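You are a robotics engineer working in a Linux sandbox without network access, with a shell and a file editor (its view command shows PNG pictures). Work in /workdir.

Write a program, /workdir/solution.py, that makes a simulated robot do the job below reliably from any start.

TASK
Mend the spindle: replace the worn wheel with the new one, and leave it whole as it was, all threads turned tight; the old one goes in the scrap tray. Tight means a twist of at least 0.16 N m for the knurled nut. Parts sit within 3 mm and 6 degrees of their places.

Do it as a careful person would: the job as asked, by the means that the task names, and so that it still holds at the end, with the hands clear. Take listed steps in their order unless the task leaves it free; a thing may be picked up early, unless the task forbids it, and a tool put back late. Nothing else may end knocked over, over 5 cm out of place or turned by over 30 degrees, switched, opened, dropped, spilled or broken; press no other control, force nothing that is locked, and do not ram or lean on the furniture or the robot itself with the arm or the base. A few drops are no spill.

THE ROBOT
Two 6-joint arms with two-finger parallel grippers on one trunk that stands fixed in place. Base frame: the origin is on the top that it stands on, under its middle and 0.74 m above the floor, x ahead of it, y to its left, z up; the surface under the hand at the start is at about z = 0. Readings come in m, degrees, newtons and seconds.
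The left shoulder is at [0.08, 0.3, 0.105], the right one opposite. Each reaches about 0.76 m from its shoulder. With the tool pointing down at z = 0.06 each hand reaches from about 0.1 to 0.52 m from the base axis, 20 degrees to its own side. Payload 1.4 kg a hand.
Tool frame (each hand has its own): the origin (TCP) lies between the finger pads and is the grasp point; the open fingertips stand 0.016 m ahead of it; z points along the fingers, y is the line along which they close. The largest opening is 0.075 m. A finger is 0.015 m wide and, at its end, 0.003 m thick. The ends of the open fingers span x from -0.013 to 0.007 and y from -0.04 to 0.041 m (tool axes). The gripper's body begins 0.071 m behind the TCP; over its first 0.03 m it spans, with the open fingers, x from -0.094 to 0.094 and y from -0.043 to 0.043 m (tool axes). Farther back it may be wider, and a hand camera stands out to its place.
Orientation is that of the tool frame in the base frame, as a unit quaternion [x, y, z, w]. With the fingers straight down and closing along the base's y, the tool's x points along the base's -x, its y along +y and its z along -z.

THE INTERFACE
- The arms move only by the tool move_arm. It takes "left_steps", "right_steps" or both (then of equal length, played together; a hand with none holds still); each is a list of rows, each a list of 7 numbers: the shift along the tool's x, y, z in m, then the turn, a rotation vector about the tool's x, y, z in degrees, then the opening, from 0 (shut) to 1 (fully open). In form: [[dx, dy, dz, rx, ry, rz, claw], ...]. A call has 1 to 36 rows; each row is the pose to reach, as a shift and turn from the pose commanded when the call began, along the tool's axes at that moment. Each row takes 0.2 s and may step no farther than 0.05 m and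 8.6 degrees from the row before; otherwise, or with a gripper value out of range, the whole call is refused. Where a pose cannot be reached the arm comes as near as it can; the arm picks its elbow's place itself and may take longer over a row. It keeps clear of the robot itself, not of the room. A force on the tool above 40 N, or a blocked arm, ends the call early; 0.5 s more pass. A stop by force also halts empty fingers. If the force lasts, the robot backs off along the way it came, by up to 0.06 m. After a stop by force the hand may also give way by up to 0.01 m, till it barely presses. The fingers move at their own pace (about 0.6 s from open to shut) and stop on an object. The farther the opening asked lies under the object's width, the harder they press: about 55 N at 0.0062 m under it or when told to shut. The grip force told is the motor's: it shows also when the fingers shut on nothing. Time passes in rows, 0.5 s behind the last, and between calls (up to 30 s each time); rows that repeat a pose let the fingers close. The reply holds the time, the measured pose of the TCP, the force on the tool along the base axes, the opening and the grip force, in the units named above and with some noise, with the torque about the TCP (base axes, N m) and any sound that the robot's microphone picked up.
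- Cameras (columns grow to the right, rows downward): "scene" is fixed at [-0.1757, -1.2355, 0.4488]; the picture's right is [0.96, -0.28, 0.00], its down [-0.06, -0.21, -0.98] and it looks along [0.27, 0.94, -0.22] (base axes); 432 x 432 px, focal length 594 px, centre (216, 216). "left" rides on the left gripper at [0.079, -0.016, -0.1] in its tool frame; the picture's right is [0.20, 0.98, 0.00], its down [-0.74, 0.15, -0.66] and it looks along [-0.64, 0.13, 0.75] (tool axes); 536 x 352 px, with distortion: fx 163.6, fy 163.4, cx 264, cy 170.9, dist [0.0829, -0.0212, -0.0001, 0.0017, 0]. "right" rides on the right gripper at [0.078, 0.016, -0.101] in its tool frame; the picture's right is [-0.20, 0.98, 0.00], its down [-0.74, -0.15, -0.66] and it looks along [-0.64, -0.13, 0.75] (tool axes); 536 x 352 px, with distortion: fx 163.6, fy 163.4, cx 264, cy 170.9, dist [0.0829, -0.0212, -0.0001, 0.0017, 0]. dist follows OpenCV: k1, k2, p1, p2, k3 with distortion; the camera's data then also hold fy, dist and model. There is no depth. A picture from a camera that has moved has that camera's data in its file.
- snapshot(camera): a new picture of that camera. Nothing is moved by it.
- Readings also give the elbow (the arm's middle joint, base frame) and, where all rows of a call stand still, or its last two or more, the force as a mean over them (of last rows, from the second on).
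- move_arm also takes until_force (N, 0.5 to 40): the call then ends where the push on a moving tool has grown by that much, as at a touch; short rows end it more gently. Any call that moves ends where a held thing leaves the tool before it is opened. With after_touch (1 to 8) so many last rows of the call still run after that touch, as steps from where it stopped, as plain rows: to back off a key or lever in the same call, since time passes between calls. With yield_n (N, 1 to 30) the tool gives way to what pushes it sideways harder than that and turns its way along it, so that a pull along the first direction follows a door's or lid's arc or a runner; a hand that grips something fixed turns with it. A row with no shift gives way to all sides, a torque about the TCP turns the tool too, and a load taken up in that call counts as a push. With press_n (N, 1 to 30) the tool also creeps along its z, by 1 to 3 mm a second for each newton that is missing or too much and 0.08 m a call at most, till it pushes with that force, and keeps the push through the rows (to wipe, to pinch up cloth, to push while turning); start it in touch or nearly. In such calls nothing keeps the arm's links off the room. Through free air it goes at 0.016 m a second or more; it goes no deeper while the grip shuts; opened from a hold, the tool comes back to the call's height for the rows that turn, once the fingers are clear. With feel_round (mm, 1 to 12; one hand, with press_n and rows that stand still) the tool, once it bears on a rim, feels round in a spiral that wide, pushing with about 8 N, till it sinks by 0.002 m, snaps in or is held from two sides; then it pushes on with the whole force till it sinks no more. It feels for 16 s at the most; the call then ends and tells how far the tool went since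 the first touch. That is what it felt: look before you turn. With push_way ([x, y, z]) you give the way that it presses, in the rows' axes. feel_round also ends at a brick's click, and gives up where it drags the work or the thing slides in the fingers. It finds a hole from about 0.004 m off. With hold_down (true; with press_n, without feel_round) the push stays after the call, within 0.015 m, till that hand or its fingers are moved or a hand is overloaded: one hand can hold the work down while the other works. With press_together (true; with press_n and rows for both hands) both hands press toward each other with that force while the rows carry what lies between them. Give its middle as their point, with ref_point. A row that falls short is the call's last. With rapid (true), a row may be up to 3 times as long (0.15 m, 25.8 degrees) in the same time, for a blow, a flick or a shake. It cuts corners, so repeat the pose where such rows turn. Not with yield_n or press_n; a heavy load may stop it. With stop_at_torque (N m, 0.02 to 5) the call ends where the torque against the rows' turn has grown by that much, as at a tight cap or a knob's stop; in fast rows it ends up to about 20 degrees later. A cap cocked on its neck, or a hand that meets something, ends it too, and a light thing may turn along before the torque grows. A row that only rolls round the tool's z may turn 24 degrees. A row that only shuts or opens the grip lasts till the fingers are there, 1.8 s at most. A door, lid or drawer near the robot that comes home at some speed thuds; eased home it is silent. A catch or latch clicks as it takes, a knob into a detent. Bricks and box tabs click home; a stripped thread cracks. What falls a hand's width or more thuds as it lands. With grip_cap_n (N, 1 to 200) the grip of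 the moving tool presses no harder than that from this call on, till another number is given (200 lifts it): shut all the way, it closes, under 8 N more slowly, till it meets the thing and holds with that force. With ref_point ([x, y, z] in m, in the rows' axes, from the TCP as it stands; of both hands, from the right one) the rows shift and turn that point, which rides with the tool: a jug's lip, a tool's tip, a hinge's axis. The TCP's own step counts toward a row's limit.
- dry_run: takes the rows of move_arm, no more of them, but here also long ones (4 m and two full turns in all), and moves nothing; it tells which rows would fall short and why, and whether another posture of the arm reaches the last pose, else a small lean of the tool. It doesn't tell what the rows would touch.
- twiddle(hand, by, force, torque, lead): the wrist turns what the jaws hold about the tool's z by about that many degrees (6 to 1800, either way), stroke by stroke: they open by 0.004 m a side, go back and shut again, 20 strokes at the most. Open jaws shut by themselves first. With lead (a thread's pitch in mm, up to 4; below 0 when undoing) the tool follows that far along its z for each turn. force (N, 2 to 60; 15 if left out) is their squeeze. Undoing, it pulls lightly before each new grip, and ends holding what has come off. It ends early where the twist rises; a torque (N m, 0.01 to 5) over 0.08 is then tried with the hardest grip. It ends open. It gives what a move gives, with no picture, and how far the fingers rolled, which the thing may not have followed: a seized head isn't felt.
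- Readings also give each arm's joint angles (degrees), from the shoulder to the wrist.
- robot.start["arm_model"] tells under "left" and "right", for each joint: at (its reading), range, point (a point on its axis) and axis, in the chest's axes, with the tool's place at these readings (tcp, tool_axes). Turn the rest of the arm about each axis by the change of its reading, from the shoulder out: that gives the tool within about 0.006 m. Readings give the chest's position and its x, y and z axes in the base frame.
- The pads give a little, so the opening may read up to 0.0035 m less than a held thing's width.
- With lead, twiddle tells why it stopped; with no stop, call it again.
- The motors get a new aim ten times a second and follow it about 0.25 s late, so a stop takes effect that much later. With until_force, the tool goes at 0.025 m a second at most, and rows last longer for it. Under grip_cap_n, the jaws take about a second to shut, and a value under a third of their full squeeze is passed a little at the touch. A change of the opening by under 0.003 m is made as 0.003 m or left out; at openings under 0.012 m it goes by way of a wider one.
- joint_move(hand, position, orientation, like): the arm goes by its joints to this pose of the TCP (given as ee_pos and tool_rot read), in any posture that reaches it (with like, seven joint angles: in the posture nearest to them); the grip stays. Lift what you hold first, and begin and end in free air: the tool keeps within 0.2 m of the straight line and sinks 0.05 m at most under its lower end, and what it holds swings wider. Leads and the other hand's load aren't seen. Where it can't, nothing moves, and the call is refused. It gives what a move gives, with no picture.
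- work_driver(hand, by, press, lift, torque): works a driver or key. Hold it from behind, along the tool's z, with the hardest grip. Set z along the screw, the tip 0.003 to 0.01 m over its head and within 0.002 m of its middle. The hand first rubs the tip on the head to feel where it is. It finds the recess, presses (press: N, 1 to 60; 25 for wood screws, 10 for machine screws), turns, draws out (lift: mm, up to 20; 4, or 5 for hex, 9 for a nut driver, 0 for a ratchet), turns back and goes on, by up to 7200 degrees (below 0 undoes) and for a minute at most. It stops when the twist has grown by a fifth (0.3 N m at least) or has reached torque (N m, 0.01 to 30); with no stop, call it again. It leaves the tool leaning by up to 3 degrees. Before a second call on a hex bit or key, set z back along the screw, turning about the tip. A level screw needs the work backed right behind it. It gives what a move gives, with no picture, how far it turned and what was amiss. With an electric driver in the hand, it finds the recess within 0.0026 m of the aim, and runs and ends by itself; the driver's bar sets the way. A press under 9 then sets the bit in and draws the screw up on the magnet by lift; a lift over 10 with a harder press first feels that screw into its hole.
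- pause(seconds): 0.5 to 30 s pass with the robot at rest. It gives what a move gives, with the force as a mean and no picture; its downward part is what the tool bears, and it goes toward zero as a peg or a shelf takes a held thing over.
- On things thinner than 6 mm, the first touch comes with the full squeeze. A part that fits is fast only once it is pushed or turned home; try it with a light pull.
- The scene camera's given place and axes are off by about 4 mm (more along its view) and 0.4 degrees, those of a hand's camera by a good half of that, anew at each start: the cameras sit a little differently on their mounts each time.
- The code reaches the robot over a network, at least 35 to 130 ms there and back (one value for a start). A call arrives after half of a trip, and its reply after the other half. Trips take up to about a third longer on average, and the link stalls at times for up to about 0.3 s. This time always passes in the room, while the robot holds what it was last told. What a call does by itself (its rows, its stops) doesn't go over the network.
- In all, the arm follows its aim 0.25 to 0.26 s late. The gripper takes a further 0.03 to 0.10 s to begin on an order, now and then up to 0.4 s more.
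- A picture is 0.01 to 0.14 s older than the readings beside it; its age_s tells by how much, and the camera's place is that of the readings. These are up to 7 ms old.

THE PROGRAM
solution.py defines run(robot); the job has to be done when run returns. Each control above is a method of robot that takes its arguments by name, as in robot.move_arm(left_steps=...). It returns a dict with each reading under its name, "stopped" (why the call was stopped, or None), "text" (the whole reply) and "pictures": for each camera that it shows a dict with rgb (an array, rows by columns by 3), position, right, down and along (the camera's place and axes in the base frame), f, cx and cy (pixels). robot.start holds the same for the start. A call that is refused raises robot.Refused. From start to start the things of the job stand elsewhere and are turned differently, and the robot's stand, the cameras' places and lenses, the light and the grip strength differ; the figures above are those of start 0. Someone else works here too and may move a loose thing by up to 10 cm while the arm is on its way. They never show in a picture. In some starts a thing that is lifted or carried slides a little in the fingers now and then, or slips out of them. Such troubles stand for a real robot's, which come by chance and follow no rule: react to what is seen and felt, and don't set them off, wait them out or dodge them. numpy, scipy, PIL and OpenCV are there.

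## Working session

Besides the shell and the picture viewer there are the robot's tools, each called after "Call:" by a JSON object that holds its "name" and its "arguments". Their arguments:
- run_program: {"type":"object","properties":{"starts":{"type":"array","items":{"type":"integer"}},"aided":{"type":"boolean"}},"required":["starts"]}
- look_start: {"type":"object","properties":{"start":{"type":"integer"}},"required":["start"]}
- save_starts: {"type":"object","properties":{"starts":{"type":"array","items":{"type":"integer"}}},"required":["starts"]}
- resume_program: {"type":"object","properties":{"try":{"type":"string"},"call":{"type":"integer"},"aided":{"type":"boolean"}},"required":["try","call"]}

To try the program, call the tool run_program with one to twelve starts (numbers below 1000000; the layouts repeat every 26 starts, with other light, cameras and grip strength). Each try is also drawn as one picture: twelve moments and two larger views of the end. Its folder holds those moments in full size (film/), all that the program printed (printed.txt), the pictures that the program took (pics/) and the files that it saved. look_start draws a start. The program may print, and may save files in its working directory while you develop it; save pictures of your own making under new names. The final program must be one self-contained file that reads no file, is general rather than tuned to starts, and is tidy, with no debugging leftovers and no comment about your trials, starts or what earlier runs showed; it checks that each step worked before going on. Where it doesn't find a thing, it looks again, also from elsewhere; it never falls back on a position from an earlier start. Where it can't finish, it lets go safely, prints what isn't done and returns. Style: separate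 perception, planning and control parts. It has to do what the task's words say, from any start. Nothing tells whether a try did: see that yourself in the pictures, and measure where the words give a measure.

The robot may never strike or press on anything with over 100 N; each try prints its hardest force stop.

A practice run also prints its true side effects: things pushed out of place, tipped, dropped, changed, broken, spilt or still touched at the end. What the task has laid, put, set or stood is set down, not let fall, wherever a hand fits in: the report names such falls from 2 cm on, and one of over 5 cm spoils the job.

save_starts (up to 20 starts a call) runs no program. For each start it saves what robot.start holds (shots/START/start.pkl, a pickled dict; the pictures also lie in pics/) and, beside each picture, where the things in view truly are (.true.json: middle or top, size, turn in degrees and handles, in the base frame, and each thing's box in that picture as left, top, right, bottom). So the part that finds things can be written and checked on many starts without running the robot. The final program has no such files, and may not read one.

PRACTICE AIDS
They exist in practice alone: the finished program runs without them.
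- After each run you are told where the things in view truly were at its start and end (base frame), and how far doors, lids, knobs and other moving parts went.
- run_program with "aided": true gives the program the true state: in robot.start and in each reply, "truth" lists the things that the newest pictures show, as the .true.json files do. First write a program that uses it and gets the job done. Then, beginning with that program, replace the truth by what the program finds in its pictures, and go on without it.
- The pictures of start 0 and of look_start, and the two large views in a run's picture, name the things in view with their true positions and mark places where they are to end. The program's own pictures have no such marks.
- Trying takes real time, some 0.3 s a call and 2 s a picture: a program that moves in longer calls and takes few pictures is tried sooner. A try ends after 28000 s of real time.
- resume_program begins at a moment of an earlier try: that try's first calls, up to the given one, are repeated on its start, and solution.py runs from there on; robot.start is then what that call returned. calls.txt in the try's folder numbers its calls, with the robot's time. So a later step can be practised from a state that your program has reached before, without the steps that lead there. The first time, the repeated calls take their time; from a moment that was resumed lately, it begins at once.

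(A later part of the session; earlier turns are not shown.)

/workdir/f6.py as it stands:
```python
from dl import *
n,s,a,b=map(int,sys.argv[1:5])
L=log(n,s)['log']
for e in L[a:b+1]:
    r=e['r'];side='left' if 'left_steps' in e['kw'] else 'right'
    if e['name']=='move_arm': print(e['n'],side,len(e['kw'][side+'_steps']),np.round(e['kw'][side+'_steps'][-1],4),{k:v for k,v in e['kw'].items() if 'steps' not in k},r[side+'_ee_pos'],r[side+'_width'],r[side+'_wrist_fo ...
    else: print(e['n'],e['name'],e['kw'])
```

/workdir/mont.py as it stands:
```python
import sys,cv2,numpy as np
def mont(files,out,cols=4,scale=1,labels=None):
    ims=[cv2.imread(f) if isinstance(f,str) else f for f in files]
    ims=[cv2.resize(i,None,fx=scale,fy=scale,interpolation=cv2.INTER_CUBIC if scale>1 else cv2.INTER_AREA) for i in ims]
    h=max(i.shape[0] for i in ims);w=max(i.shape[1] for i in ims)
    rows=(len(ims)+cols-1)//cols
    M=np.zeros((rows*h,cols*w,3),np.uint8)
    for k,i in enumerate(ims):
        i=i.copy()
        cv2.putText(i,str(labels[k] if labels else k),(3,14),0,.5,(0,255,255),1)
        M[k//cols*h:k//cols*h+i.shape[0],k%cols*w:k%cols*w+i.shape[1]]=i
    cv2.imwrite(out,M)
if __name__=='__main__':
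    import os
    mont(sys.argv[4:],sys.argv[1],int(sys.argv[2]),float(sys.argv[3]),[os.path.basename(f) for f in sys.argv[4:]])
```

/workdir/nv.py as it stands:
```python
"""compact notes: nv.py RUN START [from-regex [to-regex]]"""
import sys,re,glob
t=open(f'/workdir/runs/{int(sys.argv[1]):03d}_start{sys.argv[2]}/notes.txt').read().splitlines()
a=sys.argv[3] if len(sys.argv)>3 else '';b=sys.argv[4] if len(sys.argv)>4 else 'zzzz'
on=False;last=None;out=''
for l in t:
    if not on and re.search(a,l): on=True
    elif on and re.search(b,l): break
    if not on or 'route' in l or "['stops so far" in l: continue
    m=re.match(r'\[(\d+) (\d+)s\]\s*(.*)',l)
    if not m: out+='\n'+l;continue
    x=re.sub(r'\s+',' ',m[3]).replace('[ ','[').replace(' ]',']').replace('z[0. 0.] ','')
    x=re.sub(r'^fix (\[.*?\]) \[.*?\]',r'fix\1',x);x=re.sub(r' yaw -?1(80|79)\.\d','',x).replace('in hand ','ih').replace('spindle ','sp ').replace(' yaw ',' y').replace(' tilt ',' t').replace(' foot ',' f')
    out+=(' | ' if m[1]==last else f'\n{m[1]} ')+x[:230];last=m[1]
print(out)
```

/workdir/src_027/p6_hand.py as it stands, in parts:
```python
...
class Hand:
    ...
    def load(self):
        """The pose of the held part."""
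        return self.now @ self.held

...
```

Call:
{"name": "run_program", "arguments": {"starts": [75,76,77,78,79,80,81,82,83,84,85,86], "aided": true}}

```text
start 75: the program ran to its end; ended at 732 s after 412 calls; force stops 0; side effects: none; picture: runs/029_start75/film.png
truly, at the start (base frame, m): new wheel middle [0.229, -0.405, 0.016], turned 53.0 degrees; wheel guard middle [0.2, -0.17, 0.117], turned -90.0 degrees; worn wheel middle [0.2, -0.17, 0.09], turned -90.0 degrees; scrap top [0.152, 0.047, 0.004], turned -89.0 degrees; leaflet middle [0.419, -0.083, 0.133], turned -92.0 degrees; lid knob middle [0.15, 0.42, 0.01], turned -90.0 degrees; tumbler lid middle [0.22, 0.565, 0.011], turned -90.0 degrees; scrap tray middle [0.152, 0.047, 0.015], turned -89.0 degrees; bowl nut middle [0.035, 0.42, 0.014], turned -90.0 degrees; thick washer middle [0.035, 0.485, 0.017], turned -90.0 degrees; coil spring middle [0.035, 0.53, 0.027], turned -90.0 degrees; spring board middle [0.035, 0.525, 0.01], turned -90.0 degrees
truly, at the end (base frame, m): new wheel middle [0.2, -0.17, 0.09], turned 133.0 degrees; wheel guard middle [0.2, -0.17, 0.117], turned -90.0 degrees; worn wheel middle [0.152, 0.05, 0.02], turned -58.0 degrees; scrap top [0.152, 0.047, 0.004], turned -89.0 degrees; lid knob middle [0.15, 0.42, 0.01], turned -90.0 degrees; tumbler lid middle [0.22, 0.565, 0.011], turned -90.0 degrees; thick washer middle [0.035, 0.485, 0.017], turned -90.0 degrees; bowl nut middle [0.035, 0.42, 0.014], turned -90.0 degrees; coil spring middle [0.035, 0.53, 0.027], turned -90.0 degrees; spring board middle [0.035, 0.525, 0.01], turned -90.0 degrees; guide pillar middle [0.099, -0.695, 0.053], turned -90.0 degrees; guide pillar middle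 [0.051, -0.695, 0.053], turned -90.0 degrees; die bush middle [0.18, -0.75, 0.011], turned -90.0 degrees; punch middle [0.051, -0.74, 0.034], turned -90.0 degrees; die spring middle [0.245, -0.765, 0.015], turned -90.0 degrees; white tool block middle [0.075, -0.77, 0.013], turned -90.0 degrees
Trouble: the fingers did not get round the new wheel.
The new wheel is on, the nut is tight, the guard is back and the worn wheel lies in the scrap tray.

start 76: the program ran to its end; ended at 734 s after 421 calls; force stops 0; side effects: none; picture: runs/029_start76/film.png
truly, at the start (base frame, m): new wheel middle [0.177, -0.456, 0.016], turned -6.0 degrees; wheel flange middle [0.2, -0.17, 0.113], turned -90.0 degrees; wheel guard middle [0.2, -0.17, 0.117], turned -90.0 degrees; knurled nut middle [0.2, -0.17, 0.127], turned -90.0 degrees; worn wheel middle [0.2, -0.17, 0.09], turned -90.0 degrees; scrap top [0.342, 0.087, 0.004], turned -66.0 degrees; leaflet middle [0.464, -0.268, 0.133], turned -93.0 degrees; scrap tray middle [0.342, 0.087, 0.015], turned -66.0 degrees; lid knob middle [0.15, 0.42, 0.01], turned -90.0 degrees; tumbler lid middle [0.22, 0.565, 0.011], turned -90.0 degrees; spring board middle [0.035, 0.525, 0.01], turned -90.0 degrees
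truly, at the end (base frame, m): new wheel middle [0.2, -0.17, 0.09], turned 105.0 degrees; wheel flange middle [0.2, -0.17, 0.113], turned -94.0 degrees; wheel guard middle [0.2, -0.17, 0.117], turned -90.0 degrees; knurled nut middle [0.2, -0.17, 0.127], turned -36.0 degrees; worn wheel middle [0.344, 0.09, 0.02], turned -75.0 degrees; scrap top [0.342, 0.087, 0.004], turned -66.0 degrees; spring board middle [0.035, 0.525, 0.01], turned -90.0 degrees; guide pillar middle [0.099, -0.695, 0.053], turned -90.0 degrees; guide pillar middle [0.051, -0.695, 0.053], turned -90.0 degrees; leaflet middle [0.464, -0.268, 0.133], turned -93.0 degrees; die bush middle [0.18, -0.75, 0.011], turned -90.0 degrees; punch middle [0.051, -0.74, 0.034], turned -90.0 degrees; die spring middle [0.245, -0.765, 0.015], turned -90.0 degrees; white tool block middle [0.075, -0.77, 0.013], turned -90.0 degrees; scrap tray middle [0.342, 0.087, 0.015], turned -66.0 degrees
Trouble: the new wheel slipped out of the fingers.
The new wheel is on, the nut is tight, the guard is back and the worn wheel lies in the scrap tray.

start 77: the program ran to its end; ended at 736 s after 422 calls; force stops 0; side effects: none; picture: runs/029_start77/film.png
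truly, at the start (base frame, m): new wheel middle [0.107, 0.071, 0.016], turned -124.0 degrees; wheel flange middle [0.2, 0.08, 0.113], turned -90.0 degrees; wheel guard middle [0.2, 0.08, 0.117], turned -90.0 degrees; worn wheel middle [0.2, 0.08, 0.09], turned -90.0 degrees; scrap top [0.332, 0.31, 0.004], turned -101.0 degrees; scrap tray middle [0.332, 0.31, 0.015], turned -101.0 degrees; leaflet middle [0.491, -0.033, 0.133], turned -91.0 degrees; die spring middle [0.245, -0.515, 0.015], turned -90.0 degrees; guide pillar middle [0.051, -0.445, 0.053], turned -90.0 degrees; punch middle [0.051, -0.49, 0.034], turned -90.0 degrees; white tool block middle [0.075, -0.52, 0.013], turned -90.0 degrees
truly, at the end (base frame, m): new wheel middle [0.2, 0.08, 0.09], turned -53.0 degrees; wheel flange middle [0.2, 0.08, 0.113], turned -90.0 degrees; wheel guard middle [0.2, 0.08, 0.117], turned -90.0 degrees; worn wheel middle [0.333, 0.311, 0.02], turned -30.0 degrees; scrap top [0.332, 0.31, 0.004], turned -101.0 degrees; guide pillar middle [0.099, -0.445, 0.053], turned -90.0 degrees; punch middle [0.099, -0.49, 0.034], turned -90.0 degrees; die bush middle [0.18, -0.5, 0.011], turned -90.0 degrees; die spring middle [0.245, -0.515, 0.015], turned -90.0 degrees; guide pillar middle [0.051, -0.445, 0.053], turned -90.0 degrees; punch middle [0.051, -0.49, 0.034], turned -90.0 degrees; white tool block middle [0.075, -0.52, 0.013], turned -90.0 degrees; scrap tray middle [0.332, 0.31, 0.015], turned -101.0 degrees
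The new wheel is on, the nut is tight, the guard is back and the worn wheel lies in the scrap tray.

start 78: the program ran to its end; ended at 773 s after 416 calls; force stops 0; side effects: none; picture: runs/029_start78/film.png
truly, at the start (base frame, m): new wheel middle [0.228, -0.289, 0.016], turned 14.0 degrees; wheel flange middle [0.2, -0.17, 0.113], turned -90.0 degrees; wheel guard middle [0.2, -0.17, 0.117], turned -90.0 degrees; worn wheel middle [0.2, -0.17, 0.09], turned -90.0 degrees; scrap top [0.136, 0.083, 0.004], turned -90.0 degrees; leaflet middle [0.391, -0.245, 0.133], turned -85.0 degrees; lid knob middle [0.15, 0.42, 0.01], turned -90.0 degrees; tumbler lid middle [0.22, 0.565, 0.011], turned -90.0 degrees; scrap tray middle [0.136, 0.083, 0.015], turned -90.0 degrees; guide pillar middle [0.099, -0.695, 0.053], turned -90.0 degrees; bowl nut middle [0.035, 0.42, 0.014], turned -90.0 degrees; guide pillar middle [0.051, -0.695, 0.053], turned -90.0 degrees; die spring middle [0.245, -0.765, 0.015], turned -90.0 degrees; thick washer middle [0.035, 0.485, 0.017], turned -90.0 degrees; coil spring middle [0.035, 0.53, 0.027], turned -90.0 degrees; spring board middle [0.035, 0.525, 0.01], turned -90.0 degrees
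truly, at the end (base frame, m): new wheel middle [0.2, -0.17, 0.09], turned -6.0 degrees; wheel flange middle [0.2, -0.17, 0.113], turned -90.0 degrees; wheel guard middle [0.2, -0.17, 0.117], turned -90.0 degrees; worn wheel middle [0.136, 0.086, 0.02], turned -80.0 degrees; scrap top [0.136, 0.083, 0.004], turned -90.0 degrees; lid knob middle [0.15, 0.42, 0.01], turned -90.0 degrees; tumbler lid middle [0.22, 0.565, 0.011], turned -90.0 degrees; thick washer middle [0.035, 0.485, 0.017], turned -90.0 degrees; bowl nut middle [0.035, 0.42, 0.014], turned -90.0 degrees; coil spring middle [0.035, 0.53, 0.027], turned -90.0 degrees; spring board middle [0.035, 0.525, 0.01], turned -90.0 degrees; leaflet middle [0.391, -0.245, 0.133], turned -85.0 degrees; guide pillar middle [0.099, -0.695, 0.053], turned -90.0 degrees; guide pillar middle [0.051, -0.695, 0.053], turned -90.0 degrees; die bush middle [0.18, -0.75, 0.011], turned -90.0 degrees; punch middle [0.051, -0.74, 0.034], turned -90.0 degrees
Trouble: the nut slipped out of the fingers.
The new wheel is on, the nut is tight, the guard is back and the worn wheel lies in the scrap tray.

start 79: the program ran to its end; ended at 757 s after 435 calls; force stops 0; side effects: none; picture: runs/029_start79/film.png
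truly, at the start (base frame, m): new wheel middle [0.294, -0.287, 0.016], turned -103.0 degrees; wheel flange middle [0.2, -0.07, 0.113], turned -90.0 degrees; wheel guard middle [0.2, -0.07, 0.117], turned -90.0 degrees; worn wheel middle [0.2, -0.07, 0.09], turned -90.0 degrees; scrap top [0.197, 0.185, 0.004], turned -101.0 degrees; scrap tray middle [0.197, 0.185, 0.015], turned -101.0 degrees; leaflet middle [0.419, -0.002, 0.133], turned -90.0 degrees; die spring middle [0.245, -0.665, 0.015], turned -90.0 degrees; die bush middle [0.18, -0.65, 0.011], turned -90.0 degrees
truly, at the end (base frame, m): new wheel middle [0.2, -0.07, 0.09], turned -54.0 degrees; wheel flange middle [0.2, -0.07, 0.113], turned -94.0 degrees; wheel guard middle [0.2, -0.07, 0.117], turned -90.0 degrees; worn wheel middle [0.196, 0.19, 0.02], turned -76.0 degrees; guide pillar middle [0.099, -0.595, 0.053], turned -90.0 degrees; guide pillar middle [0.051, -0.595, 0.053], turned -90.0 degrees; punch middle [0.099, -0.64, 0.034], turned -90.0 degrees; die bush middle [0.18, -0.65, 0.011], turned -90.0 degrees; punch middle [0.051, -0.64, 0.034], turned -90.0 degrees; die spring middle [0.245, -0.665, 0.015], turned -90.0 degrees; scrap tray middle [0.197, 0.185, 0.015], turned -101.0 degrees; white tool block middle [0.075, -0.67, 0.013], turned -90.0 degrees
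Trouble: the worn wheel slipped out of the fingers.
Trouble: the flange slipped out of the fingers.
The new wheel is on, the nut is tight, the guard is back and the worn wheel lies in the scrap tray.

start 80: the program ran to its end; ended at 740 s after 428 calls; force stops 0; side effects: none; picture: runs/029_start80/film.png
truly, at the start (base frame, m): new wheel middle [0.166, -0.238, 0.016], turned 6.0 degrees; wheel flange middle [0.2, -0.07, 0.113], turned -90.0 degrees; wheel guard middle [0.2, -0.07, 0.117], turned -90.0 degrees; knurled nut middle [0.2, -0.07, 0.127], turned -90.0 degrees; worn wheel middle [0.2, -0.07, 0.09], turned -90.0 degrees; scrap tray middle [0.185, 0.134, 0.015], turned -78.0 degrees; leaflet middle [0.474, -0.009, 0.133], turned -91.0 degrees; guide pillar middle [0.099, -0.595, 0.053], turned -90.0 degrees
truly, at the end (base frame, m): new wheel middle [0.2, -0.07, 0.09], turned 128.0 degrees; wheel flange middle [0.2, -0.07, 0.113], turned -91.0 degrees; wheel guard middle [0.2, -0.07, 0.117], turned -90.0 degrees; knurled nut middle [0.2, -0.07, 0.127], turned -48.0 degrees; worn wheel middle [0.186, 0.137, 0.02], turned -77.0 degrees; scrap top [0.185, 0.134, 0.004], turned -78.0 degrees; guide pillar middle [0.099, -0.595, 0.053], turned -90.0 degrees; guide pillar middle [0.051, -0.595, 0.053], turned -90.0 degrees; punch middle [0.099, -0.64, 0.034], turned -90.0 degrees; die bush middle [0.18, -0.65, 0.011], turned -90.0 degrees; punch middle [0.051, -0.64, 0.034], turned -90.0 degrees; die spring middle [0.245, -0.665, 0.015], turned -90.0 degrees; white tool block middle [0.075, -0.67, 0.013], turned -90.0 degrees; scrap tray middle [0.185, 0.134, 0.015], turned -78.0 degrees
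Trouble: the tray does not lie as it did.
Trouble: the flange slipped out of the fingers.
The new wheel is on, the nut is tight, the guard is back and the worn wheel lies in the scrap tray.

start 81: the program ran to its end; ended at 705 s after 410 calls; force stops 0; side effects: none; picture: runs/029_start81/film.png
truly, at the start (base frame, m): new wheel middle [0.234, -0.323, 0.016], turned 156.0 degrees; wheel guard middle [0.2, -0.17, 0.117], turned -90.0 degrees; worn wheel middle [0.2, -0.17, 0.09], turned -90.0 degrees; scrap top [0.122, 0.056, 0.004], turned -92.0 degrees; leaflet middle [0.487, -0.186, 0.133], turned -101.0 degrees; tumbler lid middle [0.22, 0.565, 0.011], turned -90.0 degrees; scrap tray middle [0.122, 0.056, 0.015], turned -92.0 degrees; spring board middle [0.035, 0.525, 0.01], turned -90.0 degrees
truly, at the end (base frame, m): new wheel middle [0.2, -0.17, 0.09], turned 165.0 degrees; wheel guard middle [0.2, -0.17, 0.117], turned -90.0 degrees; worn wheel middle [0.122, 0.062, 0.02], turned -61.0 degrees; scrap top [0.122, 0.056, 0.004], turned -92.0 degrees; spring board middle [0.035, 0.525, 0.01], turned -90.0 degrees; guide pillar middle [0.099, -0.695, 0.053], turned -90.0 degrees; guide pillar middle [0.051, -0.695, 0.053], turned -90.0 degrees; die bush middle [0.18, -0.75, 0.011], turned -90.0 degrees; punch middle [0.051, -0.74, 0.034], turned -90.0 degrees; die spring middle [0.245, -0.765, 0.015], turned -90.0 degrees; white tool block middle [0.075, -0.77, 0.013], turned -90.0 degrees; leaflet middle [0.487, -0.186, 0.133], turned -101.0 degrees; scrap tray middle [0.122, 0.056, 0.015], turned -92.0 degrees
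The new wheel is on, the nut is tight, the guard is back and the worn wheel lies in the scrap tray.

start 82: the program ran to its end; ended at 726 s after 410 calls; force stops 0; side effects: none; picture: runs/029_start82/film.png
truly, at the start (base frame, m): new wheel middle [0.258, -0.197, 0.016], turned 102.0 degrees; wheel flange middle [0.2, -0.07, 0.113], turned -90.0 degrees; wheel guard middle [0.2, -0.07, 0.117], turned -90.0 degrees; knurled nut middle [0.2, -0.07, 0.127], turned -90.0 degrees; worn wheel middle [0.2, -0.07, 0.09], turned -90.0 degrees; scrap top [0.123, 0.105, 0.004], turned -83.0 degrees; leaflet middle [0.494, -0.047, 0.133], turned -99.0 degrees; lid knob middle [0.15, 0.52, 0.01], turned -90.0 degrees; scrap tray middle [0.123, 0.105, 0.015], turned -83.0 degrees; guide pillar middle [0.099, -0.595, 0.053], turned -90.0 degrees; die spring middle [0.245, -0.665, 0.015], turned -90.0 degrees; die bush middle [0.18, -0.65, 0.011], turned -90.0 degrees; guide pillar middle [0.051, -0.595, 0.053], turned -90.0 degrees; punch middle [0.099, -0.64, 0.034], turned -90.0 degrees; tumbler lid middle [0.22, 0.665, 0.011], turned -90.0 degrees; punch middle [0.051, -0.64, 0.034], turned -90.0 degrees
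truly, at the end (base frame, m): new wheel middle [0.2, -0.07, 0.09], turned 72.0 degrees; wheel flange middle [0.2, -0.07, 0.113], turned -91.0 degrees; wheel guard middle [0.2, -0.07, 0.117], turned -90.0 degrees; worn wheel middle [0.122, 0.108, 0.02], turned -62.0 degrees; scrap top [0.123, 0.105, 0.004], turned -83.0 degrees; guide pillar middle [0.099, -0.595, 0.053], turned -90.0 degrees; guide pillar middle [0.051, -0.595, 0.053], turned -90.0 degrees; bowl nut middle [0.035, 0.52, 0.014], turned -90.0 degrees; punch middle [0.099, -0.64, 0.034], turned -90.0 degrees; thick washer middle [0.035, 0.585, 0.017], turned -90.0 degrees; die bush middle [0.18, -0.65, 0.011], turned -90.0 degrees; punch middle [0.051, -0.64, 0.034], turned -90.0 degrees; tumbler lid middle [0.22, 0.665, 0.011], turned -90.0 degrees; die spring middle [0.245, -0.665, 0.015], turned -90.0 degrees; coil spring middle [0.035, 0.63, 0.027], turned -90.0 degrees; spring board middle [0.035, 0.625, 0.01], turned -90.0 degrees
The new wheel is on, the nut is tight, the guard is back and the worn wheel lies in the scrap tray.

start 83: the program ran to its end; ended at 423 s after 208 calls; force stops 0; side effects: none; picture: runs/029_start83/film.png
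truly, at the start (base frame, m): new wheel middle [0.192, -0.216, 0.016], turned 87.0 degrees; wheel flange middle [0.2, -0.07, 0.113], turned -90.0 degrees; wheel guard middle [0.2, -0.07, 0.117], turned -90.0 degrees; knurled nut middle [0.2, -0.07, 0.127], turned -90.0 degrees; worn wheel middle [0.2, -0.07, 0.09], turned -90.0 degrees; leaflet middle [0.415, -0.074, 0.133], turned -89.0 degrees; scrap tray middle [0.193, 0.19, 0.015], turned -79.0 degrees; guide pillar middle [0.099, -0.595, 0.053], turned -90.0 degrees; die spring middle [0.245, -0.665, 0.015], turned -90.0 degrees; die bush middle [0.18, -0.65, 0.011], turned -90.0 degrees; guide pillar middle [0.051, -0.595, 0.053], turned -90.0 degrees; punch middle [0.099, -0.64, 0.034], turned -90.0 degrees; tumbler lid middle [0.22, 0.665, 0.011], turned -90.0 degrees; punch middle [0.051, -0.64, 0.034], turned -90.0 degrees
truly, at the end (base frame, m): new wheel middle [0.149, -0.284, 0.016], turned 87.0 degrees; wheel flange middle [0.093, 0.08, 0.007], turned -50.0 degrees; wheel guard middle [0.317, -0.469, 0.053], turned 171.0 degrees; knurled nut middle [0.437, -0.387, 0.007], turned -127.0 degrees; worn wheel middle [0.193, 0.193, 0.02], turned -80.0 degrees; guide pillar middle [0.099, -0.595, 0.053], turned -90.0 degrees; guide pillar middle [0.051, -0.595, 0.053], turned -90.0 degrees; punch middle [0.099, -0.64, 0.034], turned -90.0 degrees; die bush middle [0.18, -0.65, 0.011], turned -90.0 degrees; die spring middle [0.245, -0.665, 0.015], turned -90.0 degrees; punch middle [0.051, -0.64, 0.034], turned -90.0 degrees; scrap tray middle [0.193, 0.19, 0.015], turned -79.0 degrees; white tool block middle [0.075, -0.67, 0.013], turned -90.0 degrees; leaflet middle [0.415, -0.074, 0.133], turned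 -89.0 degrees
Trouble: no hand gets at the new wheel.
Trouble: no hand gets at the new wheel.
Trouble: no hand gets at the new wheel.
Trouble: no hand gets at the new wheel.
Trouble: no hand gets at the new wheel.
Trouble: no hand gets at the new wheel.
Trouble: no hand gets at the new wheel.
Trouble: no hand gets at the new wheel.
Trouble: no hand gets at the new wheel.
Trouble: no hand gets at the new wheel.
Trouble: no hand gets at the new wheel.
Trouble: no hand gets at the new wheel.
Stopped: the new wheel could not be brought to the spindle.
Not done: new wheel to the spindle, flange to the spindle, nut to the spindle, guard to the spindle.

start 84: the program ran to its end; ended at 743 s after 418 calls; force stops 0; side effects: none; picture: runs/029_start84/film.png
truly, at the start (base frame, m): new wheel middle [0.026, -0.131, 0.016], turned -56.0 degrees; wheel flange middle [0.2, 0.03, 0.113], turned -90.0 degrees; wheel guard middle [0.2, 0.03, 0.117], turned -90.0 degrees; worn wheel middle [0.2, 0.03, 0.09], turned -90.0 degrees; scrap top [0.241, 0.243, 0.004], turned -49.0 degrees; scrap tray middle [0.241, 0.243, 0.015], turned -49.0 degrees; leaflet middle [0.487, -0.104, 0.133], turned -98.0 degrees; guide pillar middle [0.099, -0.495, 0.053], turned -90.0 degrees; die spring middle [0.245, -0.565, 0.015], turned -90.0 degrees; die bush middle [0.18, -0.55, 0.011], turned -90.0 degrees; punch middle [0.099, -0.54, 0.034], turned -90.0 degrees; guide pillar middle [0.051, -0.495, 0.053], turned -90.0 degrees; punch middle [0.051, -0.54, 0.034], turned -90.0 degrees; white tool block middle [0.075, -0.57, 0.013], turned -90.0 degrees; lid knob middle [0.15, 0.62, 0.01], turned -90.0 degrees
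truly, at the end (base frame, m): new wheel middle [0.2, 0.03, 0.09], turned -66.0 degrees; wheel flange middle [0.2, 0.03, 0.113], turned -88.0 degrees; wheel guard middle [0.2, 0.03, 0.117], turned -90.0 degrees; worn wheel middle [0.241, 0.244, 0.02], turned -30.0 degrees; scrap top [0.241, 0.243, 0.004], turned -49.0 degrees; guide pillar middle [0.099, -0.495, 0.053], turned -90.0 degrees; punch middle [0.099, -0.54, 0.034], turned -90.0 degrees; guide pillar middle [0.051, -0.495, 0.053], turned -90.0 degrees; die bush middle [0.18, -0.55, 0.011], turned -90.0 degrees; die spring middle [0.245, -0.565, 0.015], turned -90.0 degrees; punch middle [0.051, -0.54, 0.034], turned -90.0 degrees; lid knob middle [0.15, 0.62, 0.01], turned -90.0 degrees; white tool block middle [0.075, -0.57, 0.013], turned -90.0 degrees; scrap tray middle [0.241, 0.243, 0.015], turned -49.0 degrees; bowl nut middle [0.035, 0.62, 0.014], turned -90.0 degrees; thick washer middle [0.035, 0.685, 0.017], turned -90.0 degrees
The new wheel is on, the nut is tight, the guard is back and the worn wheel lies in the scrap tray.

start 85: the program ran to its end; ended at 719 s after 411 calls; force stops 0; side effects: none; picture: runs/029_start85/film.png
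truly, at the start (base frame, m): new wheel middle [0.168, -0.435, 0.016], turned -25.0 degrees; wheel flange middle [0.2, -0.17, 0.113], turned -90.0 degrees; wheel guard middle [0.2, -0.17, 0.117], turned -90.0 degrees; knurled nut middle [0.2, -0.17, 0.127], turned -90.0 degrees; worn wheel middle [0.2, -0.17, 0.09], turned -90.0 degrees; scrap top [0.215, 0.075, 0.004], turned -51.0 degrees; leaflet middle [0.459, -0.083, 0.133], turned -93.0 degrees; scrap tray middle [0.215, 0.075, 0.015], turned -51.0 degrees; tumbler lid middle [0.22, 0.565, 0.011], turned -90.0 degrees
truly, at the end (base frame, m): new wheel middle [0.2, -0.17, 0.09], turned 95.0 degrees; wheel guard middle [0.2, -0.17, 0.117], turned -90.0 degrees; worn wheel middle [0.217, 0.078, 0.02], turned -60.0 degrees; scrap top [0.215, 0.075, 0.004], turned -51.0 degrees; guide pillar middle [0.099, -0.695, 0.053], turned -90.0 degrees; guide pillar middle [0.051, -0.695, 0.053], turned -90.0 degrees; die bush middle [0.18, -0.75, 0.011], turned -90.0 degrees; punch middle [0.051, -0.74, 0.034], turned -90.0 degrees; die spring middle [0.245, -0.765, 0.015], turned -90.0 degrees; white tool block middle [0.075, -0.77, 0.013], turned -90.0 degrees; scrap tray middle [0.215, 0.075, 0.015], turned -51.0 degrees
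The new wheel is on, the nut is tight, the guard is back and the worn wheel lies in the scrap tray.

start 86: the program ran to its end; ended at 730 s after 412 calls; force stops 0; side effects: none; picture: runs/029_start86/film.png
truly, at the start (base frame, m): new wheel middle [0.246, -0.272, 0.016], turned 173.0 degrees; wheel flange middle [0.2, -0.07, 0.113], turned -90.0 degrees; wheel guard middle [0.2, -0.07, 0.117], turned -90.0 degrees; worn wheel middle [0.2, -0.07, 0.09], turned -90.0 degrees; scrap tray middle [0.186, 0.22, 0.015], turned -100.0 degrees; leaflet middle [0.462, -0.077, 0.133], turned -91.0 degrees; guide pillar middle [0.099, -0.595, 0.053], turned -90.0 degrees; die spring middle [0.245, -0.665, 0.015], turned -90.0 degrees; die bush middle [0.18, -0.65, 0.011], turned -90.0 degrees; guide pillar middle [0.051, -0.595, 0.053], turned -90.0 degrees; punch middle [0.099, -0.64, 0.034], turned -90.0 degrees; punch middle [0.051, -0.64, 0.034], turned -90.0 degrees
truly, at the end (base frame, m): new wheel middle [0.2, -0.07, 0.09], turned -116.0 degrees; wheel flange middle [0.2, -0.07, 0.113], turned -90.0 degrees; wheel guard middle [0.2, -0.07, 0.117], turned -90.0 degrees; worn wheel middle [0.188, 0.222, 0.02], turned -20.0 degrees; scrap top [0.186, 0.22, 0.004], turned -100.0 degrees; guide pillar middle [0.099, -0.595, 0.053], turned -90.0 degrees; guide pillar middle [0.051, -0.595, 0.053], turned -90.0 degrees; punch middle [0.099, -0.64, 0.034], turned -90.0 degrees; die bush middle [0.18, -0.65, 0.011], turned -90.0 degrees; scrap tray middle [0.186, 0.22, 0.015], turned -100.0 degrees; die spring middle [0.245, -0.665, 0.015], turned -90.0 degrees; punch middle [0.051, -0.64, 0.034], turned -90.0 degrees; tumbler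 lid middle [0.22, 0.665, 0.011], turned -90.0 degrees; white tool block middle [0.075, -0.67, 0.013], turned -90.0 degrees
Trouble: the guard does not lie as it did.
The new wheel is on, the nut is tight, the guard is back and the worn wheel lies in the scrap tray.
```

```bash
cd /workdir && python3 nv.py 29 83 "STEP worn" | cut -c1-260 | head -30; grep -n "new wheel" runs/029_start83/notes.txt | head -5 | cut -c1-250; python3 - <<'E'
import pickle
L=pickle.load(open('/workdir/runs/029_start83/log.pkl','rb'))
m=L['log'][0]['r']['arm_model']['right']
print(m)
print(list(L['ck']))
E
cat sim.py; cat simall.sh
```

```text
173 STEP worn wheel tray
175 sp 0.93 208 | fix[-1.5 0.3 -0.7]
178 sp 0.89 244 | fix[1.5 -0.6 0.]
183 ih[(0.96, 91)] | took right 0.0526 [4.4 -0.2 22.7] z[-19.9 0.2] T[0.199, -0.071] f0.148 y-90 t0
185 ih[(0.9, 76)] | look at tray [195.3 187.9 0.1] y101.0 [(0.79, 149)] T[0.193, 0.19] f0.0 y-79 t0
190 down -0.005 [195.4 189. 6.2] z[0.1 -0.4] y70.0 [-0.2, 1.3, 3.8]
194 look at worn wheel [196.2 189.6 4.9] y70.0 [(0.84, 59)] T[0.193, 0.193] f0.004 y-80 t0 | STEP new wheel spindle
196 find new wheel [('[145.7 -290.6 2.6] y-0.0', 1.0, 99, '')] T[0.149, -0.284] f0.0 y87 t0 | look at new wheel [198.8 -203.8 9.7] y-0.0 [(0.08, 12)] T[0.149, -0.284] f0.0 y87 t0 | find new wheel [('[145.7 -290.6 2.6] y-0.0', 1.0, 99, '')] T[0.149, -0.284] f0.
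197 EXTRA ["right hand out of reach, approached as far as the arm can: row 22 (row 22: the arm would meet the robot's body; short by 0.004 m and 2.0 degrees)"] | STOP right None 0.0069 3.0
198 resync (0.00019999999999997797, 0.15123319995520848) 0.0015
200 look at new wheel [140.8 -290.6 1.5] y-0.0 [(1.0, 125)] T[0.149, -0.284] f0.0 y87 t0 | DRAW right [144. -294.5 48.7] z[-9.5 11.4] y130.0 [0.04 0. 0.]
204 STOP right None 0.0362 7.8
205 resync (0.003258834147360047, 0.9018958367459069) 0.0015
207 find new wheel [('[140.8 -290.6 1.4] y-0.0', 1.0, 110, '')] T[0.149, -0.284] f0.0 y87 t0 | TROUBLE no hand gets at the new wheel | STEP new wheel spindle | TROUBLE no hand gets at the new wheel | STEP new wheel spindle | TROUBLE no hand gets at the new whe
208 real 553
18:[24 40s]   find new wheel [('[ 188.3 -222.7    0.4] z[0. 0.] yaw -0.0', 0.97, 101, ''), ('[ 197.4 -227.7    0. ] z[0. 0.] yaw 0.0', 1.0, 48, '')] T[0.192, -0.216] foot 0.0 yaw 87 tilt 0
104:[194 362s] STEP new wheel spindle
108:[196 368s]   find new wheel [('[ 145.7 -290.6    2.6] z[0. 0.] yaw -0.0', 1.0, 99, '')] T[0.149, -0.284] foot 0.0 yaw 87 tilt 0
109:[196 368s]   look at new wheel [ 198.8 -203.8    9.7] z[0. 0.] yaw -0.0 [(0.08, 12)] T[0.149, -0.284] foot 0.0 yaw 87 tilt 0
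110:[196 368s]   find new wheel [('[ 145.7 -290.6    2.6] z[0. 0.] yaw -0.0', 1.0, 99, '')] T[0.149, -0.284] foot 0.0 yaw 87 tilt 0
{'at': [0.47, 4.35, 0.0, 99.98, 76.55, 89.34, 0.48], 'range': [[-148.0, 173.0], [-88.0, 118.0], [0.0, 0.0], [2.0, 175.0], [-88.0, 88.0], [2.0, 178.0], [-118.0, 118.0]], 'point': [[0.06, -0.3, -0.0409], [0.08, -0.2998, 0.0], [0.08, -0.2998, 0.0], [0.1, -0.2996, 0.2633], [0.3522, -0.2976, 0.2608], [0.3906, -0.2973, 0.1862], [0.3506, -0.2972, 0.1515]], 'axis': [[0.0, 0.0, 1.0], [-0.0081, 1.0, 0.0], [0.0, 0.0, 0.0], [-0.0081, 1.0, 0.0], [-0.0081, 1.0, 0.0], [-0.9999, -0.0081, 0.0153], [-0.0154, 0.0114, -0.9998]], 'slides': [False, False, False, False, False, False, False], 'tcp': [0.3045, -0.2957, 0.0212], 'tool_axes': [[-0.9999, 0.0002, 0.0154], [0.0004, 0.9999, 0.0114], [-0.0154, 0.0114, -0.9998]]}
[24, 46, 154, 173, 194, 207]
"""planner-only rehearsal of the whole Job: sim.py SEED STARTS..."""
from t9 import *
import traceback
def checkpoint(j): pass
class R2(FR):
    class Refused(Exception): pass
    def move_arm(s,**k):
        r=FR.move_arm(s,**k)
        for h in s.job.hands:
            if h.side+'_steps' in k:
                if h.opening==0: r[h.side+'_width']=s.w
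                if h.part: s.top=max(s.top,h.load[2,3]);s.carry+=len(k[h.side+'_steps'])
        return r
class L2(Lookout):
    def survey(s):
        b=s.bench;T=s.T;g=s.g;sh=pose([*(g.normal(size=2)*[.008,.004]+[.004,0]),0])
        tp=lambda n,d=90:sh@standing(T[n]['centre'],T[n]['yaw']+d)
        b.spindle=tp('wheel guard');b.leaflets=[tp('leaflet')@pose([-.0965+g.normal()*.005,0,0])];b.loose={'tray':(TRAY,tp('scrap tray',0)),'new wheel':(NEW_WHEEL,tp('new wheel'))}
        b.bare=(b.distance(TABLE+.002*EZ)>.012)&(TABLE[...,0]>.1)&(TABLE[...,0]<.56)&(abs(TABLE[...,1]-b.spindle[1,3])<.48)
        loc=apply(inverse(b.leaflets[0]),TABLE);b.bare&=~((loc[...,0]>0)&(abs(loc[...,1])<.24))
        for h in s.hands:
            h.arm.base=h.arm.base+sh[:3,3]+g.normal(size=3)*[.007,.007,.002];h.offset=h.usual_offset=g.normal(size=6)*[.7,.7,1,1.7,1.5,1.5]
            h.move(pose(h.now[:3,3]*[1,1,0]+[-.02,0,.22],tool_axes(h.joints[0],25)))
        for h in s.hands: h.rest()
        s.true={}
    def look(s,h): pass
    def look_at_spindle(s,h,without=None): pass
    def height_on_spindle(s,h,p): return p.seat
    def look_at(s,h,t):
        b=s.bench;p=b.place_of(t)
        if h.now[2,3]>p[2,3]+getattr(t,'pad',0)+.03 and s.g.random()<s.pm and t.name not in s.true and t is not WORN_WHEEL:
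            for _ in range(30):
                q=standing(p[:3,3]+radial(s.g.uniform(0,360))*s.g.uniform(.04,.1),yaw_of(p)+s.g.uniform(-20,20))
                if b.distance(q[:3,3]+.01*EZ,[t.name])>getattr(t,'radius',.08)+.015:
                    b.enter(t,q);s.true[t.name]=1;s.o.append(f'mv({t.name[:2]} {q[0,3]:.2f},{q[1,3]:.2f})');break
        return b.place_of(t)
def one(s,seed,pm):
    r=R2(start(s));r.top=r.carry=0;j=r.job=Job(r);l=j.lookout=L2(r,j.hands,j.bench);l.T=truth(s);l.g=np.random.default_rng([s,seed]);l.pm=pm;o=l.o=[];t0=time.time()
    def grip(h,part,force=200): r.w=part.width;h.set_opening(0.);o.append(part.name[:2]+h.side[0].upper()+f"{h.clearance([h.joints],h.tool_balls(part.gap),[part.name],-.03)[0]*1e3:.0f}")
    Hand.grip=grip;Hand.touch_down=lambda h,t:h.move(t)
    def uns(): lo,hi,_=j.stroke_ends();o.append(f'n{hi-lo:.0f}');j.swing(hi,.13);grip(j.hand,NUT)
    def scr(): lo,hi,_=j.stroke_ends();o.append(f'n{hi-lo:.0f}');j.hand.let_go(NUT);j.swing(hi,.12)
    j.unscrew,j.screw_down=uns,scr
    j.line_up=lambda f:None;j.slide_down=lambda f:j.hand.move(f(j.hand.part.seat))
    globals_=Job.mend.__globals__;globals_['print']=lambda x:o.append('<'+x[14:]+'>');globals_['checkpoint']=lambda j:None;globals_['covered_table']=lambda v,r:r&False
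    try: j.mend();j.withdraw();res='ok'
    except Trouble as e: res='FAIL '+str(e)
    except Exception: res=' '.join(traceback.format_exc().split())[-200:]
    o=[x for i,x in enumerate(o) if not i or x!=o[i-1]]
    builtins.print(s,res,' '.join(o),f'top{r.top:.2f} c{r.carry} {time.time()-t0:.0f}s',flush=True);return j
if __name__=='__main__':
    for s in sys.argv[3:]: one(int(s),int(sys.argv[1]),float(sys.argv[2]))
export OMP_NUM_THREADS=1; timeout 560 python3 sim.py $1 $2 $(seq 0 14) > o1 2>&1 & timeout 560 python3 sim.py $1 $2 $(seq 15 25) > o2 2>&1; wait; cat o1 o2 | cut -c1-330
```

View /workdir/runs/029_start83/film.png

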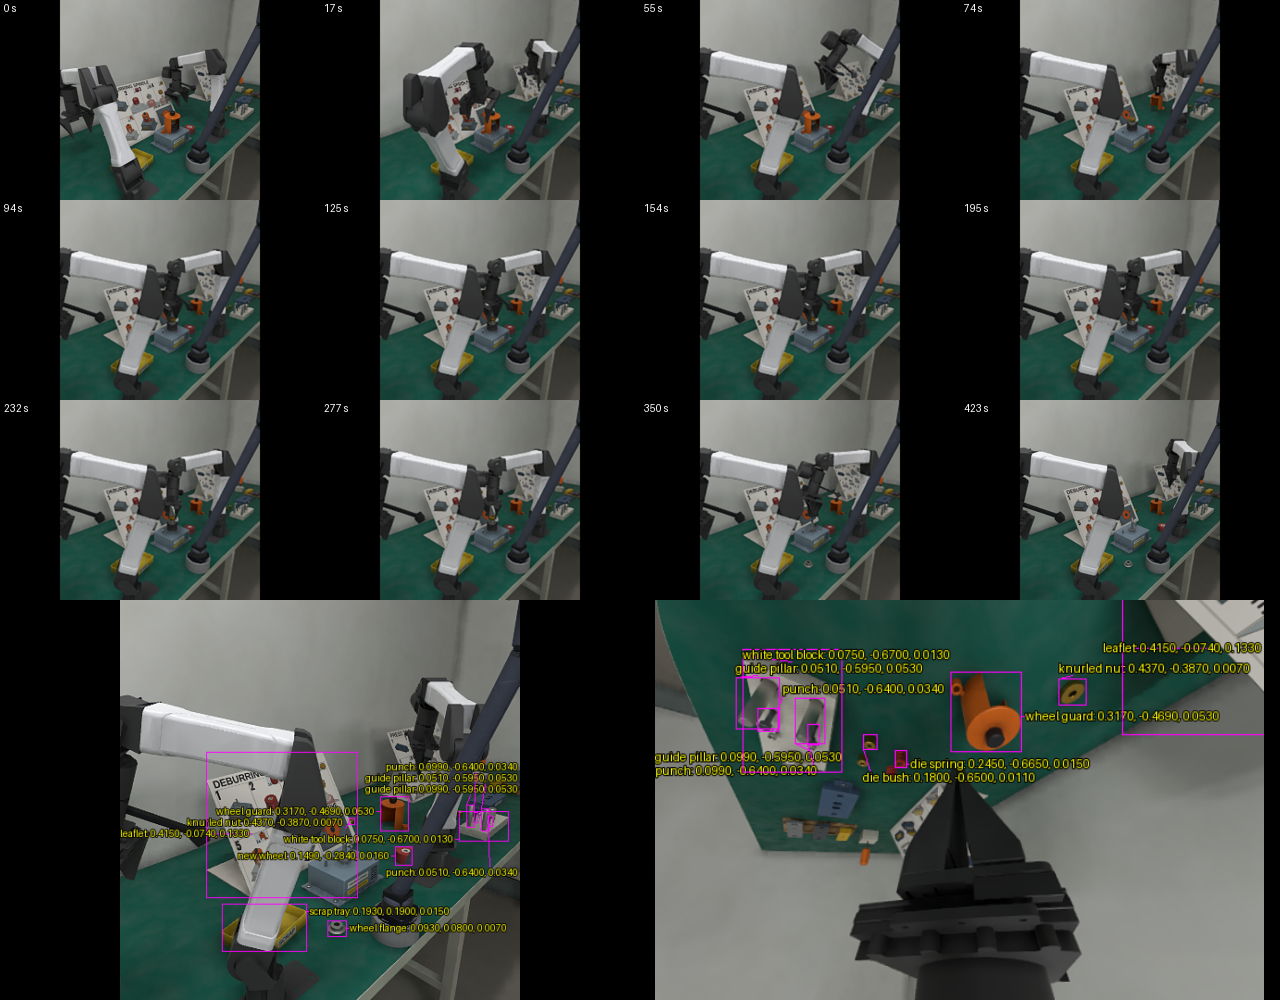

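```bash
cd /workdir && cat dl.py; cat rs.py | head -30; python3 f6.py 29 83 196 207 | cut -c1-260
```

```text
"""offline helpers for new-format logs"""
import numpy as np, cv2, pickle, glob, time, sys
from mont import mont
from dv import big, dots, start, truth
np.set_printoptions(precision=4, suppress=True, linewidth=200)
for f in sorted(glob.glob('/workdir/src/p*.py')): exec(open(f).read())
def log(n, s): return pickle.load(open(f'/workdir/runs/{n:03d}_start{s}/log.pkl','rb'))
def frames(L):
    st={};out={}
    for e in L['log']:
        st.update({k:v for k,v in e['r'].items() if k not in('pictures','truth')})
        for c,p in e['r'].get('pictures',{}).items(): out[e['n'],c]=dict(p=p,c=c,w=st.get(c+'_width'),st=dict(st),truth={t['name']:t for t in e['r'].get('truth',[])})
    return out
def deser(ss):
    out=[]
    for n,d in ss:
        o=globals()[n].__new__(globals()[n]);o.__dict__.update(d);out.append(o)
    return out
def overlay(p,items,s=3):
    im=big(p,s);P=Picture(p)
    for solids,seen,screens in items:
        E=outline(P,solids,seen,screens) if isinstance(solids,list) else solids
        if not len(E.points): continue
        sc=EdgeScan(P,E,seen,np.zeros(3),7);o,b=sc.nearest_edges(.8);ok=(b>.3)&(abs(o)<.8);c=E.colours!=''
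        dots(im,sc.pixels[ok&c],s,(0,255,0));dots(im,sc.pixels[~ok&c],s,(0,0,255));dots(im,sc.pixels[~c],s,(255,255,0),0)
    return im
def fmt(T): return f"{(T[:3,3]*1e3).round(1)} z{np.degrees(T[:2,2]).round(1)} yaw {heading(T[:3,0]):.1f}"
def crop(im,uv,s,half):
    x,y=int(uv[0]*s),int(uv[1]*s);pad=cv2.copyMakeBorder(im,half,half,half,half,0)
    x=min(max(x,0),im.shape[1]);y=min(max(y,0),im.shape[0])
    return pad[y:y+2*half,x:x+2*half]
VERB=[0]
def note(*a):
    if VERB[0]: print(*a)
def tru(n): return ''
def turn_onto(a, b):
    axis = np.cross(a, b)
    return unit(axis) * np.degrees(np.arctan2(np.linalg.norm(axis), a @ b))
NAMES={t.name:t for t in (*STACK,NEW_WHEEL,TRAY)}
class Run:
    def __init__(s,n,st):
        s.L=log(n,st);s.F=frames(s.L);s.V={v['id'][0]:v for v in s.L['views']}
    def p(s,k): return s.F[s.V[k]['id']]['p']
    def truth(s,k): return s.F[s.V[k]['id']]['truth']
    def view(s,k):
        v=s.V[k];return hand_view(Picture(s.p(k)),v['camera']@inverse(v['mount']),v['mount'],v['width'])
    def bench(s,k):
        v=s.V[k];b=Bench();b.spindle=v['spindle'];b.leaflets=v['leaflets'];b.stack={n:(NAMES[n],h) for n,h in v['stack'].items()};b.loose={n:(NAMES[n],h) for n,h in v['loose'].items()};return b
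from t9 import *
def checkpoint(j): pass
def restored(n,s,k):
    ck=log(n,s)['ck'];d=pickle.loads(ck[list(ck)[k]]);N=NAMES
    pic=dict(rgb=np.zeros((4,4,3)),f=1,cx=0,cy=0,right=EX,down=EY,along=EZ,position=EX)
    r=FR(dict(d['start'],pictures=dict(left=pic,right=pic)));j=Job(r);b=j.bench
    b.spindle,b.leaflets,b.bare=d['spindle'],d['leaflets'],d['bare'];b.stack={k:(N[k],v) for k,v in d['stack'].items()};b.loose={k:(N[k],v) for k,v in d['loose'].items()}
    b.lost=d.get("lost",{})
    for h,x in zip(j.hands,d['hands']):
        h.arm.base=x.pop('base');h.__dict__.update(x);h.part=N.get(x['part']);r.r.update({k:v for k,v in h.reply.items() if k.startswith(h.side)});h.aim=h.read
        if h.side==d['hand']: j.hand=h
    return j
def why(h,q,on,skip=(),floor=0):
    tool,links=h.arm.balls([q],on);B=np.concatenate([tool,links[:,:9]],1)[0];b=h.bench;p=B[:,:3]
    pl=LEAFLET[0].planes;other=np.concatenate(h.other.arm.balls(h.other.at_rest,h.other.tool_balls()),axis=1)[0]
    d=dict(trunk=from_trunk(p),leaf=np.min([np.max(apply(inverse(l),p)@pl[:,:3].T+pl[:,3],-1) for l in b.leaflets],0),all=b.distance(p,skip),other=from_balls(p,other)-.02,floor=p[:,2]-floor)
    own=4*(from_balls(tool[...,:3],links[:,5:])-tool[...,3]-.012)
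    return {k:(int((v-B[:,3]).min()*1e3),int((v-B[:,3]).argmin())) for k,v in d.items()},int(own.min()*1e3),round(float(h.slack(q)),1)
196 snapshot {'camera': 'right'}
197 right 23 [  0.061    0.0176  -0.0531   9.077   14.5916 132.0275   0.0267] {} [0.1643, -0.2883, 0.0914] 0.0015 [-0.1, -0.5, 0.9] [-22.1, -21.7, 0.0, 133.6, 78.0, 78.8, 24.4] None
198 joint_move {'hand': 'right', 'position': [0.1643, -0.2883, 0.0914], 'orientation': [0.4, 0.907, 0.096, -0.088], 'like': [-22.1, -21.7, 0.0, 133.6, 78.0, 78.8, 24.4]}
199 right 5 [ 0.0052 -0.0038  0.0024  0.6672  0.768   2.7737  0.0267] {} [0.1592, -0.2868, 0.0903] 0.0015 [0.3, 0.2, 0.8] [-22.9, -22.4, 0.0, 134.5, 78.7, 79.1, 26.1] None
200 snapshot {'camera': 'right'}
201 right 4 [-0.0051 -0.0062  0.0305  0.0034 -0.0578  0.0043  0.0267] {} [0.1537, -0.2859, 0.0599] 0.0015 [-0.1, 0.5, 0.4] [-23.5, -22.0, 0.0, 141.4, 71.6, 79.1, 25.7] None
202 right 2 [-0.0005 -0.0008  0.0008  0.0015 -0.0218  0.0016  0.0267] {} [0.1538, -0.2865, 0.0589] 0.0015 [-0.4, -0.3, 0.3] [-23.7, -22.0, 0.0, 141.6, 71.3, 79.1, 25.6] None
203 right 8 [-0.0057 -0.0011  0.0222 -0.0015  0.0218 -0.0016  0.0267] {} [0.1553, -0.2868, 0.0502] 0.0015 [2.3, -3.8, 18.7] [-23.7, -20.9, 0.0, 143.0, 68.8, 79.0, 25.4] None
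204 right 15 [-0.0238  0.0309 -0.0049 -0.0092  0.3971 -0.0287  0.0267] {} [0.1593, -0.2842, 0.05] 0.0009 [-3.9, -4.0, 8.8] [-19.3, -11.3, 0.0, 139.2, 70.4, 80.7, 28.6] None
205 joint_move {'hand': 'right', 'position': [0.1593, -0.2842, 0.05], 'orientation': [0.412, 0.894, 0.067, -0.164], 'like': [-19.3, -11.3, 0.0, 139.2, 70.4, 80.7, 28.6]}
206 right 5 [ 0.0155 -0.0037 -0.0378  0.7877  0.3973  0.1872  0.0267] {} [0.1554, -0.285, 0.0896] 0.0015 [-0.3, 0.7, -0.4] [-19.5, -14.4, 0.0, 132.3, 81.3, 81.3, 28.7] None
207 snapshot {'camera': 'right'}
```

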